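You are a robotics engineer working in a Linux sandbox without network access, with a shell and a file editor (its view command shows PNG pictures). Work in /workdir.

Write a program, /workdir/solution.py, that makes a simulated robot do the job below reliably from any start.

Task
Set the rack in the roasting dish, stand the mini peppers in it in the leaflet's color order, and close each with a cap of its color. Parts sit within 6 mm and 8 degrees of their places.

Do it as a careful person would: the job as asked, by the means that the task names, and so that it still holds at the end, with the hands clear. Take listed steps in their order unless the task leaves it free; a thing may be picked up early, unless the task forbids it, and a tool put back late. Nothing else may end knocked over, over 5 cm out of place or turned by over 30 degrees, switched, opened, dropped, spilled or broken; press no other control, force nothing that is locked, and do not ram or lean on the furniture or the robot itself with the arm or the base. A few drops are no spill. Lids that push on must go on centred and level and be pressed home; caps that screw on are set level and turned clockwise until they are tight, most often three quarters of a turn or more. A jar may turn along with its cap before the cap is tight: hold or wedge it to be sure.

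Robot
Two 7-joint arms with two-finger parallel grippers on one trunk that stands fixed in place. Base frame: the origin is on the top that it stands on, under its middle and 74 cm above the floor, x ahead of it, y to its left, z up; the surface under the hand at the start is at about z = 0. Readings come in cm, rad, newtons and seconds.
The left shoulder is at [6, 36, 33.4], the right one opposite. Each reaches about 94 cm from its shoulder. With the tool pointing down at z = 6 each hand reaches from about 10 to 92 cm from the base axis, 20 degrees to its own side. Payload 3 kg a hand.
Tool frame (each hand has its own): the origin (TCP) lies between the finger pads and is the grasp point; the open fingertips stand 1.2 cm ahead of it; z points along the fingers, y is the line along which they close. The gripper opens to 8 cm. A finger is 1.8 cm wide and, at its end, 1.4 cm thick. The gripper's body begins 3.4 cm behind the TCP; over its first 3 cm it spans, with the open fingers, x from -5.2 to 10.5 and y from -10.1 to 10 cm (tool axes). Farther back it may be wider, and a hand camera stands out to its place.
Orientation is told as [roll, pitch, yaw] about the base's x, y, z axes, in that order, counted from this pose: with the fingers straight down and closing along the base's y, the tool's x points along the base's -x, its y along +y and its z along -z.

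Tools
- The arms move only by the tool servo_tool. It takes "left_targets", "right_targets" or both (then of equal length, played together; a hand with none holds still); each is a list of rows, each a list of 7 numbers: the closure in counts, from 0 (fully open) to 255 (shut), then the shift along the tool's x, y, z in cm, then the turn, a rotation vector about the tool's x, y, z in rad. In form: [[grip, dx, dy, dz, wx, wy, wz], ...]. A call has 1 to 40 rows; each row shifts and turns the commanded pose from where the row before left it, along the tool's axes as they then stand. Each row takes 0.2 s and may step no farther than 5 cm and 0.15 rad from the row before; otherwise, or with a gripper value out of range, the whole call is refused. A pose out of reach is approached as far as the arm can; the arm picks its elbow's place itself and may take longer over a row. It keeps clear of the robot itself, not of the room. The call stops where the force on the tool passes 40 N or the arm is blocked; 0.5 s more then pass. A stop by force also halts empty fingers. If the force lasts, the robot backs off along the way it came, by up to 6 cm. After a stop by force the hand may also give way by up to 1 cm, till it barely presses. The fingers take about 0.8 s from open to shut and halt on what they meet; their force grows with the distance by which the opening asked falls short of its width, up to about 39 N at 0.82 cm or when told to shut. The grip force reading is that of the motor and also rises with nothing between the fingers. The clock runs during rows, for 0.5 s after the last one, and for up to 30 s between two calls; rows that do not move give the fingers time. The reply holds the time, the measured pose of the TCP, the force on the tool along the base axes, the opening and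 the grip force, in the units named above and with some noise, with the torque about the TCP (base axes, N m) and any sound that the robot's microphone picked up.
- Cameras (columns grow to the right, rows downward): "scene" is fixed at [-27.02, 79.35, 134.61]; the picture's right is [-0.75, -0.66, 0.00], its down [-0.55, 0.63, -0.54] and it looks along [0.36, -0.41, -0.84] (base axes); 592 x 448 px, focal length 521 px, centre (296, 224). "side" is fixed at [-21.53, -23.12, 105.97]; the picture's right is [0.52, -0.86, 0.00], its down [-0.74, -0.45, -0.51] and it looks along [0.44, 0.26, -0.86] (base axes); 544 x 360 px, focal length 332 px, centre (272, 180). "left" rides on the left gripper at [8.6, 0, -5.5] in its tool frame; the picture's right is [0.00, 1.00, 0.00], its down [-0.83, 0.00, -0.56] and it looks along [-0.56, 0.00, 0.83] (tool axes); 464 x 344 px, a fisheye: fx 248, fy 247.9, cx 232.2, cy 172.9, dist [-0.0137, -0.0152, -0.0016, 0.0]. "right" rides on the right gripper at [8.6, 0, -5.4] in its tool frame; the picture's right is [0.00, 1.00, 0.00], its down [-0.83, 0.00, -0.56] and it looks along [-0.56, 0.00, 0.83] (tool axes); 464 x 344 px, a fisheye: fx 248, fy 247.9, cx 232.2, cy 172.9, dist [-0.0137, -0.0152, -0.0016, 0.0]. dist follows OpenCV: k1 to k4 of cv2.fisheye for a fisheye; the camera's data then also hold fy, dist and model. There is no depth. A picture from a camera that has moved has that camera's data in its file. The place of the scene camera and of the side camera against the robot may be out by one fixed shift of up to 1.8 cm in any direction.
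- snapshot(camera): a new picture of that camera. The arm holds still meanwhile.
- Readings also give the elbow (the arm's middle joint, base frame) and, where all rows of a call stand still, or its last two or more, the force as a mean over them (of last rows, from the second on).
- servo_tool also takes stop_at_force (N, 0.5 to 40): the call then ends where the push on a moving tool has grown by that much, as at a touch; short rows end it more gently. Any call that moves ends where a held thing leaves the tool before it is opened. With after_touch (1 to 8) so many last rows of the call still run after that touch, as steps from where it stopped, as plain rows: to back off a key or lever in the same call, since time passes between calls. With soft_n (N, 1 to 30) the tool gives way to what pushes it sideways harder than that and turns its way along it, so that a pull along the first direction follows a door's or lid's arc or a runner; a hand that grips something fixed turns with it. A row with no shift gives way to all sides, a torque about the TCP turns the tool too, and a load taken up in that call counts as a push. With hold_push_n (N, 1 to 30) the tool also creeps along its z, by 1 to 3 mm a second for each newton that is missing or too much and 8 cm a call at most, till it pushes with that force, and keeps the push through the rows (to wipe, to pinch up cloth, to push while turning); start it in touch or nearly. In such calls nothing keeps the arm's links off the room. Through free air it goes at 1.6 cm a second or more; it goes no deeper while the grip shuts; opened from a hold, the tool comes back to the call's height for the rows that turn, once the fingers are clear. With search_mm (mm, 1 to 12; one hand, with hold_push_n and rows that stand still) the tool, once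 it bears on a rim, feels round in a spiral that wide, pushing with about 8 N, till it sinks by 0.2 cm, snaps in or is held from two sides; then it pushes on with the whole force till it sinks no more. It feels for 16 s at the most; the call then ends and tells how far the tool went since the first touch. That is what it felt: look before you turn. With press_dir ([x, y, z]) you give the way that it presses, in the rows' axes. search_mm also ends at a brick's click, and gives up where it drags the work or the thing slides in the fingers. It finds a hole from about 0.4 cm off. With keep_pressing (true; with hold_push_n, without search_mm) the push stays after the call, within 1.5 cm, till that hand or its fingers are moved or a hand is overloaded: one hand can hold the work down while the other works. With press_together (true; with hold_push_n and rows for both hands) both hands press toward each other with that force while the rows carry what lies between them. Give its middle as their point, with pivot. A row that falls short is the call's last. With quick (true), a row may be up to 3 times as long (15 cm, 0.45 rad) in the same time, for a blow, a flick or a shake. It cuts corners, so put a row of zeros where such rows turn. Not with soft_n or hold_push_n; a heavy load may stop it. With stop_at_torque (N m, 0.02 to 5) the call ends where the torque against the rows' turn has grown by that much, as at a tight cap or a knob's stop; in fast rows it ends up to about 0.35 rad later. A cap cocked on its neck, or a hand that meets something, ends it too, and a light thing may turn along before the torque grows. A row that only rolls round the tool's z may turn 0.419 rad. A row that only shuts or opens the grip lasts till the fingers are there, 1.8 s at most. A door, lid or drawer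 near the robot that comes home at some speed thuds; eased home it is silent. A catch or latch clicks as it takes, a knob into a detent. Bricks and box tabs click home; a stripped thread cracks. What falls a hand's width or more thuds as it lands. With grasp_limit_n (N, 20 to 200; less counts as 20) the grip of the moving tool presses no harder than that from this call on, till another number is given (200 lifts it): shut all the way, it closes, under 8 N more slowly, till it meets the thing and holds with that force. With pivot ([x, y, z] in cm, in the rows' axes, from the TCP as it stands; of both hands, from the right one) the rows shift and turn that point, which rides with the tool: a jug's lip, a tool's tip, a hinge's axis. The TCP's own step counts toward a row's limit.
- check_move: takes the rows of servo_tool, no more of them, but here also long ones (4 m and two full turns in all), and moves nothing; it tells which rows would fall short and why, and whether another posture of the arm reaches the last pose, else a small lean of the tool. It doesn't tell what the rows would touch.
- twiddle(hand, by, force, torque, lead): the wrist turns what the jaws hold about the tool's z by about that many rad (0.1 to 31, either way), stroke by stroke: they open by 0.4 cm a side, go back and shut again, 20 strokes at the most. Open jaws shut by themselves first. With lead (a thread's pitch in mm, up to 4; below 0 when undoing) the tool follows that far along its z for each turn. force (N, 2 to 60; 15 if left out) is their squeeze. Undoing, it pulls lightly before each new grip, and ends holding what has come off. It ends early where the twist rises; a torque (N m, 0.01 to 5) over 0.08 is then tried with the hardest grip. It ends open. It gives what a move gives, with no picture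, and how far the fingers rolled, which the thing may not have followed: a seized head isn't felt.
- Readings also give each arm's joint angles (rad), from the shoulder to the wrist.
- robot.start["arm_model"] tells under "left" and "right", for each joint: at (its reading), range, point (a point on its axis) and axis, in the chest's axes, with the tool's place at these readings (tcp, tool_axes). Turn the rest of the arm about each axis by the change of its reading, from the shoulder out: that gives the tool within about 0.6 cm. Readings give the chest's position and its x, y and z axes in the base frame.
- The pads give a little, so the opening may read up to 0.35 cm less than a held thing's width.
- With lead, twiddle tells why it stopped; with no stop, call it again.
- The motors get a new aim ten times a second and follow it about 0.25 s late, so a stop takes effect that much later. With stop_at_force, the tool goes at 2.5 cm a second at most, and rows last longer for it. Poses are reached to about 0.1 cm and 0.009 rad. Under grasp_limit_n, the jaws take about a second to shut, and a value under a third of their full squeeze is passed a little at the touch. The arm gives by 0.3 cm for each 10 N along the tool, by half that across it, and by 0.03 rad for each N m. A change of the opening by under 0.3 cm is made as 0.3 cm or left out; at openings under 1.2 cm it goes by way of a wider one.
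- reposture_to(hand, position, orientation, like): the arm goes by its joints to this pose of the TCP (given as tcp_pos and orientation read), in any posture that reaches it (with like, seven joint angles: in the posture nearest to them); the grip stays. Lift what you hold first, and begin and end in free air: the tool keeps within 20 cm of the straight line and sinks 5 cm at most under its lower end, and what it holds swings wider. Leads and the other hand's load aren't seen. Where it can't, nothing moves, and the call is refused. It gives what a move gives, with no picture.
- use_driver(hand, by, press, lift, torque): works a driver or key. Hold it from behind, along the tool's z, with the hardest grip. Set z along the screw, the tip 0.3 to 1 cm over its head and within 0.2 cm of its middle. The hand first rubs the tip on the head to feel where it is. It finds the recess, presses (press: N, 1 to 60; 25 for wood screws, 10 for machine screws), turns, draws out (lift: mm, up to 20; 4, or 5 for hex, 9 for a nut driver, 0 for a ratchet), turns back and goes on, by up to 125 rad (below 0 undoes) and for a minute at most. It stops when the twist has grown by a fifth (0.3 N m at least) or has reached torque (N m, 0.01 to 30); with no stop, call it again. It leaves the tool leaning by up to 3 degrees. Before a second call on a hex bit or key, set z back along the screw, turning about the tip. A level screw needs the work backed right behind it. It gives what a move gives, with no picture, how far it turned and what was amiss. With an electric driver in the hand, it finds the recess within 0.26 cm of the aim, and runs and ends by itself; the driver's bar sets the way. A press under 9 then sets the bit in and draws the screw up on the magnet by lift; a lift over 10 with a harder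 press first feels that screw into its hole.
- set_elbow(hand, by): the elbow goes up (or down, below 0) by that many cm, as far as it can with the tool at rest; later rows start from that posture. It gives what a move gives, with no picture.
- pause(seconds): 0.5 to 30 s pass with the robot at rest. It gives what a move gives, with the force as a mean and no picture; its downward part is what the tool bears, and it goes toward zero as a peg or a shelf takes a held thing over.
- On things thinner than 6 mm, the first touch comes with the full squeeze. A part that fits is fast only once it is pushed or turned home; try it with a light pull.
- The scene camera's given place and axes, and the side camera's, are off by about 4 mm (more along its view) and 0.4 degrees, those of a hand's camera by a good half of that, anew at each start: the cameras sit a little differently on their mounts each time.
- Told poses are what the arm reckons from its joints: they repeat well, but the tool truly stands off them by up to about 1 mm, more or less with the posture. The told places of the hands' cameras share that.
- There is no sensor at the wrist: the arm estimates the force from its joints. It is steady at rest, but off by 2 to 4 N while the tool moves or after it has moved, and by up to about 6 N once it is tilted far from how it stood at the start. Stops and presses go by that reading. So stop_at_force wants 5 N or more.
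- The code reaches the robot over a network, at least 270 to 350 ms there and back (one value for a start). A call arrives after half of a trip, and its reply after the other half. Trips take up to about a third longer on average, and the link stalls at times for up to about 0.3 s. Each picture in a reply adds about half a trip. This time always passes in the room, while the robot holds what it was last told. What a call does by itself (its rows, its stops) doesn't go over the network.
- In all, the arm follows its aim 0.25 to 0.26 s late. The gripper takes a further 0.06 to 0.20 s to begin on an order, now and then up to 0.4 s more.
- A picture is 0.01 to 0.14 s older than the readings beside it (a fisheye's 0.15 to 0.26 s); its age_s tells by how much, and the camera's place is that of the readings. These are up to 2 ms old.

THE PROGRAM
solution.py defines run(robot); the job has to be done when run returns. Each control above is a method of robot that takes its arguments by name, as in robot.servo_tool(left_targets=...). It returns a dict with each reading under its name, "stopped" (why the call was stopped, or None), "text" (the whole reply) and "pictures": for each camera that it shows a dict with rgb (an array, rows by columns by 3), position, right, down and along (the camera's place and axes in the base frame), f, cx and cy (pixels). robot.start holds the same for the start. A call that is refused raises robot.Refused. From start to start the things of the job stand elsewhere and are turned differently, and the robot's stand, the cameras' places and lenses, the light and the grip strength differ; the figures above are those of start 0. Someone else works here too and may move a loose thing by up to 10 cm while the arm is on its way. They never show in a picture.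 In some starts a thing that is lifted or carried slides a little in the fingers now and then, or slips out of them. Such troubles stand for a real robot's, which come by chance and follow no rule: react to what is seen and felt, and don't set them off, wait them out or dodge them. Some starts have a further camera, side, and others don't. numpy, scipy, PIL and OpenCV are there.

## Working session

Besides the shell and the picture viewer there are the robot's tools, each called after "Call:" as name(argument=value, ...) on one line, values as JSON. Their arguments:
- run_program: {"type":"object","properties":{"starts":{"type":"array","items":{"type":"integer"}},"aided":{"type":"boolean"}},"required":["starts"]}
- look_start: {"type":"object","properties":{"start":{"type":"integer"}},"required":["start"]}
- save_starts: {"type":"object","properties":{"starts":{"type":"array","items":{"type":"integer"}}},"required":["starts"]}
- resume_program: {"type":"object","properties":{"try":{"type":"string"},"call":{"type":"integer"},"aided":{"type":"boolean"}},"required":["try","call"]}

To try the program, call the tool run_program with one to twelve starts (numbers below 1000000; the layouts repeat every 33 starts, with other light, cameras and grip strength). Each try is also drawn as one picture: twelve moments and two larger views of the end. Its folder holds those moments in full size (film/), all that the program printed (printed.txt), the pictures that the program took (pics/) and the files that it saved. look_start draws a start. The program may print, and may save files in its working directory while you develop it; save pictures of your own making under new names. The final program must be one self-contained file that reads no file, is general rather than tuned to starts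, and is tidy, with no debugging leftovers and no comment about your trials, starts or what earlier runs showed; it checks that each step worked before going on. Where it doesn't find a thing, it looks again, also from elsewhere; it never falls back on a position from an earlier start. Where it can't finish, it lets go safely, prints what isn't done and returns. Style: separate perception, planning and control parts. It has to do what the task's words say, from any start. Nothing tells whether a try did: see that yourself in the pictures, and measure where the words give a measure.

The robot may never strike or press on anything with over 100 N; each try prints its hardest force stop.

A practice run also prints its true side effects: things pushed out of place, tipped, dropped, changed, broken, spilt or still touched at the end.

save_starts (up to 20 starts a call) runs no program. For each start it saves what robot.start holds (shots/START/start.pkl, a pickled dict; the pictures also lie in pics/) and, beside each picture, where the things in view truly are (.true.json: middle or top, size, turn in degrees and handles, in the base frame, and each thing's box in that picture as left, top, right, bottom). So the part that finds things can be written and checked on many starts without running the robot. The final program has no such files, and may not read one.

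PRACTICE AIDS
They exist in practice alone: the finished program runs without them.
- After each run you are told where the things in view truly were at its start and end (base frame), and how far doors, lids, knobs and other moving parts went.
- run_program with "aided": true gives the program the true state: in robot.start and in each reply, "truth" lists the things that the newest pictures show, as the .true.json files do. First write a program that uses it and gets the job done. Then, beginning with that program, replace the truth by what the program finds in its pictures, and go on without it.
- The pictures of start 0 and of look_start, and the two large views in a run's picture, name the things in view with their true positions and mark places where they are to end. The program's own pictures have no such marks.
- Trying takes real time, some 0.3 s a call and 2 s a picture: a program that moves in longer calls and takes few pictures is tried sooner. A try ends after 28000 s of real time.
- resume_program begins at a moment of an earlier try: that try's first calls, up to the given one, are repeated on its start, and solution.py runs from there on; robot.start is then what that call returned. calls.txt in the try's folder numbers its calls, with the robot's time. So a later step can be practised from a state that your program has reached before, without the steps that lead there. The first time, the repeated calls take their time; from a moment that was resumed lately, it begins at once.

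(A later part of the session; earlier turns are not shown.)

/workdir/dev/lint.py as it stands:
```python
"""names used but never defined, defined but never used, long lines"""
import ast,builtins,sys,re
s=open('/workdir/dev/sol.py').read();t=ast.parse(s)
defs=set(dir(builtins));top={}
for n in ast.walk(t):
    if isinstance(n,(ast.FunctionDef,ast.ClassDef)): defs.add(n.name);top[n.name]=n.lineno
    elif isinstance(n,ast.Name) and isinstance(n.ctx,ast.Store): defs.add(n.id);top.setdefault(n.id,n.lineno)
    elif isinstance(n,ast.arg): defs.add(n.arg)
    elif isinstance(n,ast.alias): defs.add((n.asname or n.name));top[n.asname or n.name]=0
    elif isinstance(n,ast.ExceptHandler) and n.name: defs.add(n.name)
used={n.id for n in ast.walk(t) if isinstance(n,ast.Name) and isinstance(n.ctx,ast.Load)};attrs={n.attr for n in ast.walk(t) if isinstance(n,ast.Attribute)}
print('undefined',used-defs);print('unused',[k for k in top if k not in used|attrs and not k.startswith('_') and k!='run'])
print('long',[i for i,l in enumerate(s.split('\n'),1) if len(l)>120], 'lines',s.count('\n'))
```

View /workdir/view/a.png

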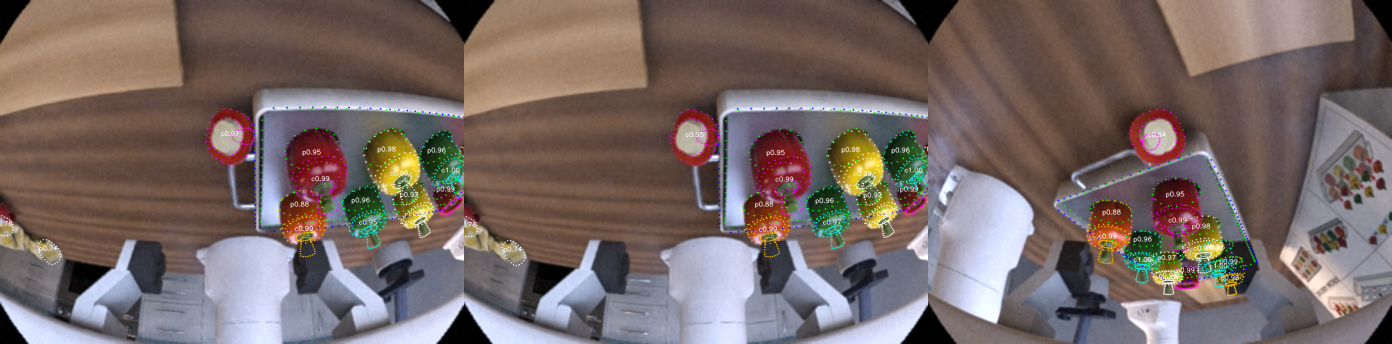

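```bash
cd /workdir; export OMP_NUM_THREADS=1; python3 dev/build.py final; python3 dev/lint.py; cp solution.py /tmp/final_v1.py; cat src/00_head.py; sed -n 27,140p src/40_arm.py; grep -n -i -E "open\(|pickle|truth|start [0-9]|trial|debug|print\(" solution.py
```

```text
undefined set()
unused []
long [] lines 2625
"""Dish of stuffed peppers: rack into the dish, peppers into the rack, caps onto the peppers.

The file has four parts: perception (hand-camera pictures to poses), planning (postures, grasps
and collision-free paths), control (moves and grips that are checked) and the job itself.
Lengths are in cm and angles in rad, in the base frame unless a comment says otherwise.
"""
from contextlib import suppress
from dataclasses import dataclass, field, replace
from functools import lru_cache, partial
from itertools import filterfalse
from operator import itemgetter

import cv2
import numpy as np
from scipy.linalg import block_diag
from scipy.ndimage import gaussian_filter1d, map_coordinates
from scipy.sparse.csgraph import dijkstra
from scipy.spatial.transform import Rotation

HANDS = ("left", "right")
UP = np.array([0.0, 0.0, 1.0])
TOOL_DOWN = np.diag([-1.0, 1.0, -1.0])


class StepFailed(Exception):
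    """A step did not work out; the job looks again and goes on from what it sees."""


class NoWay(StepFailed):
    """An arm can't get to a posture."""


def other_hand(hand):
    return HANDS[1 - HANDS.index(hand)]


# ----------------------------------------------------------------------------------------------
# Geometry
# ----------------------------------------------------------------------------------------------

def unit(v):
    return v / (np.linalg.norm(v, axis=-1, keepdims=True) + 1e-12)


def dot(a, b):
    return np.sum(a * b, axis=-1)


def turn(axis, angle):
    """Rotation matrices about one unit axis, for any array of angles."""
    x, y, z = axis
    cross = np.array([[0.0, -z, y], [z, 0.0, -x], [-y, x, 0.0]])
    angle = np.asarray(angle, float)[..., None, None]
    return np.eye(3) + np.sin(angle) * cross + (1 - np.cos(angle)) * (cross @ cross)


def pose(position=(0, 0, 0), rotation=np.eye(3)):
    """Homogeneous transforms from positions and rotation matrices (broadcast together)."""
    position, rotation = np.asarray(position, float), np.asarray(rotation, float)
    out = np.zeros(np.broadcast_shapes(position.shape[:-1], rotation.shape[:-2]) + (4, 4))
    out[..., :3, :3], out[..., :3, 3], out[..., 3, 3] = rotation, position, 1.0
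    return out


def flat_pose(x, y, yaw, z=0.0):
    return pose(np.stack(np.broadcast_arrays(x, y, z), -1), turn(UP, yaw))


def axis_pose(position, axis):
    """A pose with its z along the axis and, unless that is upright, its y level."""
    axis = unit(np.asarray(axis, float))
    heading = turn(UP, np.arctan2(axis[1], axis[0]))
    return pose(position, heading @ turn((0, 1, 0), np.arccos(np.clip(axis[2], -1, 1))))


def nudged(T, change):
    """The pose shifted by change[:3] and turned about its own origin by change[3:]."""
    change = np.asarray(change, float)
    return pose(T[:3, 3] + change[..., :3], Rotation.from_rotvec(change[..., 3:]).as_matrix() @ T[:3, :3])


def raised(T, height):
    out = np.array(T)
    out[..., 2, 3] += height
    return out


def apply(T, points):
    return np.asarray(points, float) @ np.swapaxes(T[..., :3, :3], -1, -2) + T[..., None, :3, 3]


def to_local(T, points):
    return (np.asarray(points, float) - T[:3, 3]) @ T[:3, :3]


def within(T, half, points):
    return np.all(np.abs(to_local(T, points)[..., :2]) < half, -1)


def yaw_of(T):
    return np.arctan2(T[1, 0], T[0, 0])


def tilt_of(T):
    return np.arccos(np.clip(T[2, 2], -1, 1))


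def angle_about(axis, start, end):
    """The turn about the axis that takes one direction closest to another."""
    return np.arctan2(dot(np.cross(start, end), axis), dot(start, end) - dot(start, axis) * dot(end, axis))


def grid(*axes):
    return np.stack(np.meshgrid(*axes, indexing="ij"), -1).reshape(-1, len(axes)).astype(float)


def circle(count):
    angles = np.arange(count) * 2 * np.pi / count
    return np.stack([np.cos(angles), np.sin(angles), np.zeros(count)], -1)


class Arm:
    """Kinematics of one arm, for arrays of postures."""

    def __init__(self, start, hand):
        model = start["arm_model"][hand]
        chest = pose(start["chest position"], np.array(start["chest axes"], float).T)
        self.limits = np.array(model["range"], float)
        self.points = apply(chest, model["point"])
        self.axes = unit(np.array(model["axis"], float) @ chest[:3, :3].T)
        self.tool = chest @ pose(model["tcp"], np.array(model["tool_axes"], float).T)
        self.tool, self.points, self.axes = self.forward(-np.array(model["at"], float))
        self.shoulder = self.points[0]
        self.bumps = []     # its link balls at each moment when it met something unforeseen

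    def forward(self, q):
        """The tool's pose, and each joint's point and axis."""
        q = np.asarray(q, float)
        T, points, axes = pose(np.zeros(q.shape[:-1] + (3,))), [], []
        for joint, (point, axis) in enumerate(zip(self.points, self.axes)):
            points.append(T[..., :3, :3] @ point + T[..., :3, 3])
            axes.append(T[..., :3, :3] @ axis)
            R = turn(axis, q[..., joint])
            T = T @ pose(point - R @ point, R)
        return T @ self.tool, np.stack(points, -2), np.stack(axes, -2)

    def link_balls(self, q):
        """The arm's links from the shoulder to the wrist as balls, and the tool's pose."""
        tool, points, axes = self.forward(q)
        shoulder, top, elbow, wrist, flange = (points[..., j, :] for j in (0, 2, 3, 4, 6))
        mirror = np.sign(self.axes[4, 2])
        across, bend, fore, side = (mirror * axes[..., j, :] for j in (1, 3, 4, 5))
        along = tool[..., :3, 2]
        spots = [(shoulder + 6.5 * across, 6.4), (shoulder - 6.5 * across, 6.4),
                 (0.58 * shoulder + 0.42 * top, 6.2), (0.28 * shoulder + 0.72 * top, 6.2),
                 (elbow + 5.2 * bend, 6.0), (elbow - 5.2 * bend, 6.0),
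                 (wrist - 29 * fore, 6.2), (wrist - 22 * fore + 1.5 * side, 6.0),
                 (wrist - 15 * fore + 6.0 * side, 4.6), (wrist - 8 * fore + 8.0 * side, 4.2),
                 (wrist + 7.0 * side, 6.0), (wrist, 5.4),
                 (flange - 9.0 * along, 5.4), (flange - 14.5 * along, 5.6)]
        centres = np.stack([centre for centre, _ in spots], -2)
        radii = np.broadcast_to([radius for _, radius in spots], centres.shape[:-1])
        return np.concatenate([centres, radii[..., None]], -1), tool

    def akin(self, q, other, play=1.5):
        """Whether postures put the elbow, the wrist and the tool about where another one does."""
        (links, tools), (other_links, tool) = self.link_balls(q), self.link_balls(other)
        shift = np.linalg.norm(tools[..., :3, 3] - tool[:3, 3], axis=-1)
        angle = np.linalg.norm(tools[..., :3, :3] - tool[:3, :3], axis=(-1, -2)) / np.sqrt(2)
        apart = np.linalg.norm(links - other_links, axis=-1)[..., 4:].max(-1)
        return (apart < 6.0) & (np.hypot(shift, 10 * angle) < play)

    def slack(self, q):
        """How far each posture is from its nearest joint limit; the elbow's counts threefold."""
        room = np.minimum(q - self.limits[:, 0], self.limits[:, 1] - q)
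        return np.min(room * (1, 1, 1, 3, 1, 1, 1), -1)

    def postures(self, tools, rolls=36):
        """All postures for each tool pose, the last joint swept: (index of the pose, posture)."""
        S, E, W = self.points[0], self.points[3], self.points[4]
        a = self.axes
        index = np.repeat(np.arange(len(tools)), rolls)
        q7 = np.tile(np.linspace(*(self.limits[6] + (0.15, -0.15)), rolls), len(tools))
        R7 = turn(a[6], -q7)
        link6 = tools[index] @ np.linalg.inv(self.tool) @ pose(self.points[6] - R7 @ self.points[6], R7)
        reach = S - (link6[:, :3, :3] @ W + link6[:, :3, 3])
        upper, lower = np.linalg.norm(S - E), np.linalg.norm(W - E)
        inner = (upper ** 2 + lower ** 2 - dot(reach, reach)) / (2 * upper * lower)
        q4 = (angle_about(a[3], W - E, S - E) - np.arccos(np.clip(inner, -1, 1))) % (2 * np.pi)
        R4 = turn(a[3], q4)
        back = unit((S - E) @ R4 - (W - E))
        side, toward = link6[:, :3, :3] @ a[5], unit(reach)
        level = toward - dot(toward, side)[:, None] * side
        cosine = dot(back, a[4]) / np.linalg.norm(level, axis=-1)
        solvable = (np.abs(inner) < 1) & (np.abs(cosine) < 1)
        sine = np.sqrt(1 - np.clip(cosine, -1, 1) ** 2)

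        def frame(u, v):
            normal = unit(np.cross(u, v))
            return np.stack([np.broadcast_to(u, normal.shape), normal, np.cross(u, normal)], -1)

        found = []
        for wrist_flip in (1, -1):
            fore = cosine[:, None] * unit(level) + wrist_flip * sine[:, None] * np.cross(side, unit(level))
            link4 = frame(fore, toward) @ np.swapaxes(frame(a[4], back), 1, 2)
            wrist = np.swapaxes(link4, 1, 2) @ link6[:, :3, :3]
            q5 = angle_about(a[4], a[5], wrist @ a[5])
            q6 = angle_about(a[5], a[4], turn(a[4], -q5) @ wrist @ a[4])
            link3 = link4 @ np.swapaxes(R4, 1, 2)
            upper_axis = link3 @ a[2]
            for shoulder_flip in (1, -1):
                q2 = shoulder_flip * np.arccos(np.clip(dot(upper_axis, a[2]), -1, 1))
                q1 = angle_about(a[0], turn(a[1], q2) @ a[2], upper_axis)
                q3 = angle_about(a[2], a[1], turn(a[1], -q2) @ turn(a[0], -q1) @ link3 @ a[1])
                q = np.stack([q1, q2, q3, q4, q5, q6, q7], -1)
                keep = solvable & (self.slack(q) > 0.1)
                found.append((index[keep], q[keep]))
        return tuple(np.concatenate(column) for column in zip(*found))

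    def follow(self, q, goals, steps=5):
        """The postures on straight tool paths to the goals, with the least joint motion."""
        q, track = np.array(q, float), []
        for step in range(steps + 1):
            tool, points, axes = self.forward(q)
            shift = goals[:, :3, 3] - tool[:, :3, 3]
            spin = Rotation.from_matrix(goals[:, :3, :3] @ np.swapaxes(tool[:, :3, :3], 1, 2)).as_rotvec()
            J = np.concatenate([np.cross(axes, tool[:, None, :3, 3] - points) / 30, axes], -1)
            error = np.c_[shift / 30, spin] / max(steps - step, 1)
            gram = np.swapaxes(J, 1, 2) @ J + 1e-4 * np.eye(6)
            q = q + (J @ np.linalg.solve(gram, error[..., None]))[..., 0]
            track.append(q)
        return np.stack(track, 1)


2133:    def open(self, hand, gap=FULL_GAP):
2271:        self.control.open(hand)
2433:            self.control.open(stop.hand, stop.gap)
2458:        control.open(hand, pick.gap)
2475:        self.control.open(pick.hand, pick.gap)
2518:        self.control.open(load.hand, stop.gap)
2533:            self.control.open(load.hand, stop.gap)
2602:                    print(f"Trying again: {told}.")
2622:        print(f"Giving up: {reason}.")
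2625:    print(f"Not in place: {', '.join(undone)}." if undone else "The job is done.")
```

```bash
cd /workdir; cat src/25_things.py
```

```text
# ----------------------------------------------------------------------------------------------
# Perception: dish, rack, boards, leaflet and walls
# ----------------------------------------------------------------------------------------------

ON_TABLE = springs((30, 30, 1e-3), (1e-4, 1e-4, 1.0))
MOUNT_PLAY = springs((0.3, 0.3, 0.6), (1e-4, 1e-4, 0.005))     # how a camera's play shifts what it sees
HANDLE_SHIFT = 2.6


@dataclass(frozen=True, eq=False)
class Outline:
    """Edges of a rigid thing. Each row has a point, the way along the edge and the way out."""
    edges: np.ndarray
    signal: str             # the map that is higher inside the edges, if any
    walled: bool = False    # whether walls go down from the edges and blur those that face the camera

    def at(self, T):
        """The edges' points and the ways along and out of them, for any array of poses."""
        along, out = (self.edges[:, column] @ np.swapaxes(T[..., :3, :3], -1, -2) for column in (1, 2))
        return apply(T, self.edges[:, 0]), along, out


def side(start, end, out, spacing=1.0):
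    start, end = np.array(start, float), np.array(end, float)
    points = np.linspace(start, end, int(np.linalg.norm(end - start) / spacing) + 1)
    return np.stack(np.broadcast_arrays(points, unit(end - start), np.array(out, float)), 1)


def rectangle(half, z, corner=1.0):
    x, y = half
    return np.concatenate([edge for s in (1, -1) for edge in (
        side((corner - x, s * y, z), (x - corner, s * y, z), (0, s, 0)),
        side((s * x, corner - y, z), (s * x, y - corner, z), (s, 0, 0)))])


def hole_edges():
    ring = circle(16)
    return np.concatenate([np.stack([(x, y, RACK_TOP) + HOLE_RADIUS * ring, np.cross(UP, ring), -ring], 1)
                           for x, y in HOLES])


def on_sheet(across, up):
    """Leaflet-frame points of the sheet, so far to the left of its middle and up from its foot."""
    return np.stack(np.broadcast_arrays(up * np.sin(SHEET_LEAN), across, up * np.cos(SHEET_LEAN)), -1)


def sheet_edges():
    half = SHEET_WIDTH / 2
    return np.concatenate([side(on_sheet(1 - half, 0), on_sheet(half - 1, 0), -on_sheet(0, 1))]
                          + [side(on_sheet(s * half, 1), on_sheet(s * half, 16), (0, s, 0)) for s in (1, -1)])


DISH_EDGES = Outline(rectangle(DISH_HALF, DISH_RIM, 1.5), "pale", walled=True)
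DISH_ENDS = Outline(np.concatenate([side((x, 0.6 * y, DISH_RIM), (x, y, DISH_RIM), (np.sign(x), 0, 0), spacing=0.25)
                                    for x, y in grid((-DISH_HALF[0], DISH_HALF[0]), (-8.0, 8.0))]), "pale")
RACK_EDGES = Outline(np.concatenate([rectangle(RACK_HALF, RACK_TOP), hole_edges()]), "pale")
RACK_EDGES_ANYWHERE, RACK_EDGES_IN_DISH = Outline(RACK_EDGES.edges, None), Outline(hole_edges(), None)
BOARD_EDGES = {half: Outline(rectangle(half, BOARD_TOP), "light", walled=True) for half in BOARD_HALVES}
SHEET_EDGES = Outline(sheet_edges(), "pale")
WALL_EDGES = Outline(np.concatenate([side((0, 2, 0), (0, 45, 0), (1, 0, 0)),
                                     side((-2, 0, 0), (-45, 0, 0), (0, -1, 0))]), "warm")


def outline_edges(outline, view, T, reach, covered):
    points, along, out = outline.at(T)
    sight = unit(points - view.eye)
    normals = unit(np.cross(along, sight))
    normals *= np.sign(dot(normals, out))[:, None]
    pixels = view.project(points[:, None] + normals[:, None] * np.array([-1, 0, 1])[:, None] * (reach + 0.2))
    free = ~lookup(covered, pixels, outside=1).any(-1) & (sight[:, 2] < -0.45) & ~view.screened(points)
    if outline.walled:
        free &= dot(out, sight) * points[:, 2] > -0.15
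    if free.sum() < 8:
        return None

    def contrast(spots):
        change = np.linalg.norm([falls(channel, spots) for channel in view.maps["rgb"]], axis=0)
        level = lookup(view.maps["rgb"][1], spots).mean(-1, keepdims=True) + 10
        if outline.signal is None:
            return change / level
        return change / level * ramp(gaussian_filter1d(falls(view.maps[outline.signal], spots), 3.0), -0.02, 0.06)

    return find_edges(view, points[free], normals[free], reach, contrast)


def cover(view):
    """Where the gripper or something colourful hides what lies behind."""
    return view.blind | view.carried | view.crowded | (view.maps["colours"][DULL] < 0.5)


def gather_outline(outline, views, T, reach):
    found = [outline_edges(outline, view, T, reach, cover(view)) for view in views]
    return [edges for edges in found if edges is not None]


def refine_outline(outline, views, T, stiffness=ON_TABLE, reaches=(1.5, 1.0, 0.6, 0.4, 0.3)):
    return fit_pose(T, partial(gather_outline, outline, views), lambda _: T, stiffness, reaches)


def tally(outline, views, T, clarity=0.0):
    """At how many of the outline's points the pictures have an edge, and how many are in sight."""
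    found = gather_outline(outline, views, T, 0.6)
    return (sum(np.sum((np.abs(edges.offsets) < 0.3) & (edges.clarity > clarity)) for edges in found),
            sum(len(edges.points) for edges in found))


def support(outline, views, T):
    hits, in_sight = tally(outline, views, T)
    return hits / (in_sight + 15)


def likeness(outline, views, T):
    """The support, allowing each picture's camera to sit a little off on its mount."""
    hits, in_sight = np.sum([tally(outline, [view], refine_outline(outline, [view], T, MOUNT_PLAY, (1.0, 0.6, 0.4)))
                             for view in views], 0)
    return hits / (in_sight + 15)


def contrasts(outline, view, spots, margin):
    """For each spot (x, y, yaw): the mean contrast across the outline's edges, at most 1."""
    coarse = replace(outline, edges=outline.edges[::3])
    signal = np.where(cover(view), np.nan, cv2.GaussianBlur(view.maps[outline.signal], (0, 0), 1.5))
    scores = []
    for chunk in np.array_split(spots, len(spots) // 2000 + 1):
        points, _, out = coarse.at(flat_pose(*chunk.T))
        inside, outside = (lookup(signal, view.project(points + way * margin * out), np.nan) for way in (-1, 1))
        scores.append(np.mean(np.nan_to_num(np.clip((inside - outside) / 0.4, -1, 1)), -1))
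    return np.concatenate(scores)


def clear_of(taken, spots):
    """The spots at which a board, the dish or the rack would not overlap others at the poses taken."""
    inner = apply(flat_pose(*spots.T), grid((-12, 0, 12), (-5, 0, 5), [0]))
    overlaps = [within(T, BOARD_HALVES[1], inner).any(-1) for T in taken if T is not None]
    return spots[~np.any(overlaps, 0)] if overlaps else spots


def locate(outline, views, spots):
    """The best pose on the table among and between the spots; None if no picture shows them."""
    between = grid(np.arange(-1.5, 1.6, 0.75), np.arange(-1.5, 1.6, 0.75), np.radians(np.arange(-5, 5.1, 2.5)))
    found = []
    for view in views:
        middles = apply(flat_pose(*spots.T), [outline.edges[:, 0].mean(0)])[:, 0]
        near = spots[np.linalg.norm(view.project(middles) - view.centre, axis=1) < 0.7 * view.focal[0]]
        for spot in near[np.argsort(-contrasts(outline, view, near, 1.6))[:6]] if len(near) else ():
            spot = spot + between[np.argmax(contrasts(outline, view, spot + between, 0.7))]
            found.append(refine_outline(outline, views, flat_pose(*spot)))
    if not found:
        return None
    spots = np.array([(*T[:2, 3], yaw_of(T)) for T in found])
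    shares = [likeness(outline, views, T) for T in found]
    return found[np.argmax(shares + np.mean([contrasts(outline, view, spots, 0.7) for view in views], 0))]


def find_corner(views):
    """Where the table's wood ends at the walls ahead and to the right."""
    def best(spots, margins):
        return spots[np.argmax(sum(contrasts(WALL_EDGES, view, spots, margin) for view in views for margin in margins))]

    rough = best(grid(np.arange(56, 100, 2), np.arange(-90, -40, 2), [0]), (1.6, 4.0))
    between = np.arange(-3, 3.1, 0.25)
    return best(rough + grid(between, between, [0]), (0.4, 0.8, 1.6))[:2]


def dish_merit(views, dish):
    """The support of a pose of the dish, plus the contrast at its ends beside the handles."""
    spot = np.array([(*dish[:2, 3], yaw_of(dish))])
    return support(DISH_EDGES, views, dish) + np.mean([contrasts(DISH_ENDS, view, spot, 0.7) for view in views])


def best_lengthwise(views, dish):
    """The dish here or a handle's length along, as a handle and the floor's edge look much like its ends."""
    shifted = [refine_outline(DISH_EDGES, views, dish @ pose((shift, 0, 0)), reaches=(1.0, 0.6, 0.4, 0.3))
               for shift in (-HANDLE_SHIFT, HANDLE_SHIFT)]
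    return max([dish, *shifted], key=partial(dish_merit, views))


def read_order(view, leaflet):
    """The colour of each hole in the leaflet's drawing from above, or None if it isn't clear."""
    middles = grid(np.arange(-17, 17, 0.2), np.arange(2, 22, 0.2))
    dots = HOLES * PLAN_SCALE * (-1, 1)
    gaps = np.vstack([dots + (1.2, 0), dots - (1.2, 0), dots * (1, 0)])
    ring = 0.4 * circle(8)[:, :2]

    def pixels(spots):
        return view.project(on_sheet(spots[..., 0], spots[..., 1]) @ leaflet[:3, :3].T + leaflet[:3, 3])

    vivid = (1 - view.maps["colours"][DULL]) * (1 - view.blind)
    in_dots = lookup(vivid, pixels(middles[:, None, None] + dots[:, None] + ring)).mean(-1)
    score = (in_dots.mean(1) + in_dots.min(1)) / 2 - lookup(vivid, pixels(middles[:, None] + gaps)).mean(1)
    if score.max() < 0.5:
        return None
    middle = middles[score > score.max() - 0.05].mean(0)
    u, v = (lookup(channel, pixels(middle + dots[:, None] + ring), order=1).mean(-1) for channel in view.maps["chroma"])
    by_hue = np.argsort(np.arctan2(v, u))
    if np.diff(np.arctan2(v, u)[by_hue])[1::2].min() < 0.1:
        return None
    return [COLOURS[rank // 2] for rank in np.argsort(by_hue)]


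def fit_mount(views, dish):
    """Fit a camera's place on its mount and the dish's pose to views of it: (merit, mount, dish)."""
    mount, stiffness = np.eye(4), block_diag(springs((0.3, 0.3, 0.45), (0.005, 0.005, 0.005)), ON_TABLE)
    remount(views, mount)
    for reach in (1.0, 0.7, 0.5, 0.4, 0.3, 0.3):
        found = gather_outline(DISH_EDGES, views, dish, reach)
        if not found:
            break
        rows = [np.c_[-e.levers(e.view.eye) @ np.kron(np.eye(2), e.view.told[:3, :3]), e.levers(dish[:3, 3])]
                for e in found]
        step = least_squares(np.vstack(rows), found, stiffness, np.r_[difference(np.eye(4), mount), np.zeros(6)], reach)
        mount, dish = nudged(mount, step[:6]), nudged(dish, step[6:])
        remount(views, mount)
    return dish_merit(views, dish), mount, dish


def calibrate(views, dish):
    """The camera's mount and the dish's pose that suit the views best, the dish's ends being in doubt."""
    fits = [fit_mount(views, dish @ pose((shift, 0, 0))) for shift in (0, -HANDLE_SHIFT, HANDLE_SHIFT)]
    _, mount, dish = max(fits, key=lambda fit: fit[0])
    remount(views, mount)
    return mount, dish


def remount(views, mount):
    for view in views:
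        view.frame = view.told @ mount
```

```bash
cd /workdir && wc -l solution.py && cmp solution.py /tmp/final_v1.py && python3 dev/lint.py; ls runs | tail -5; df -h /workdir | tail -1
```

```text
2625 solution.py
undefined set()
unused []
long [] lines 2625
038_start292
038_start293
038_start294
038_start295
038_start296
/dev/vda        252G   17G   66G  20% /
```

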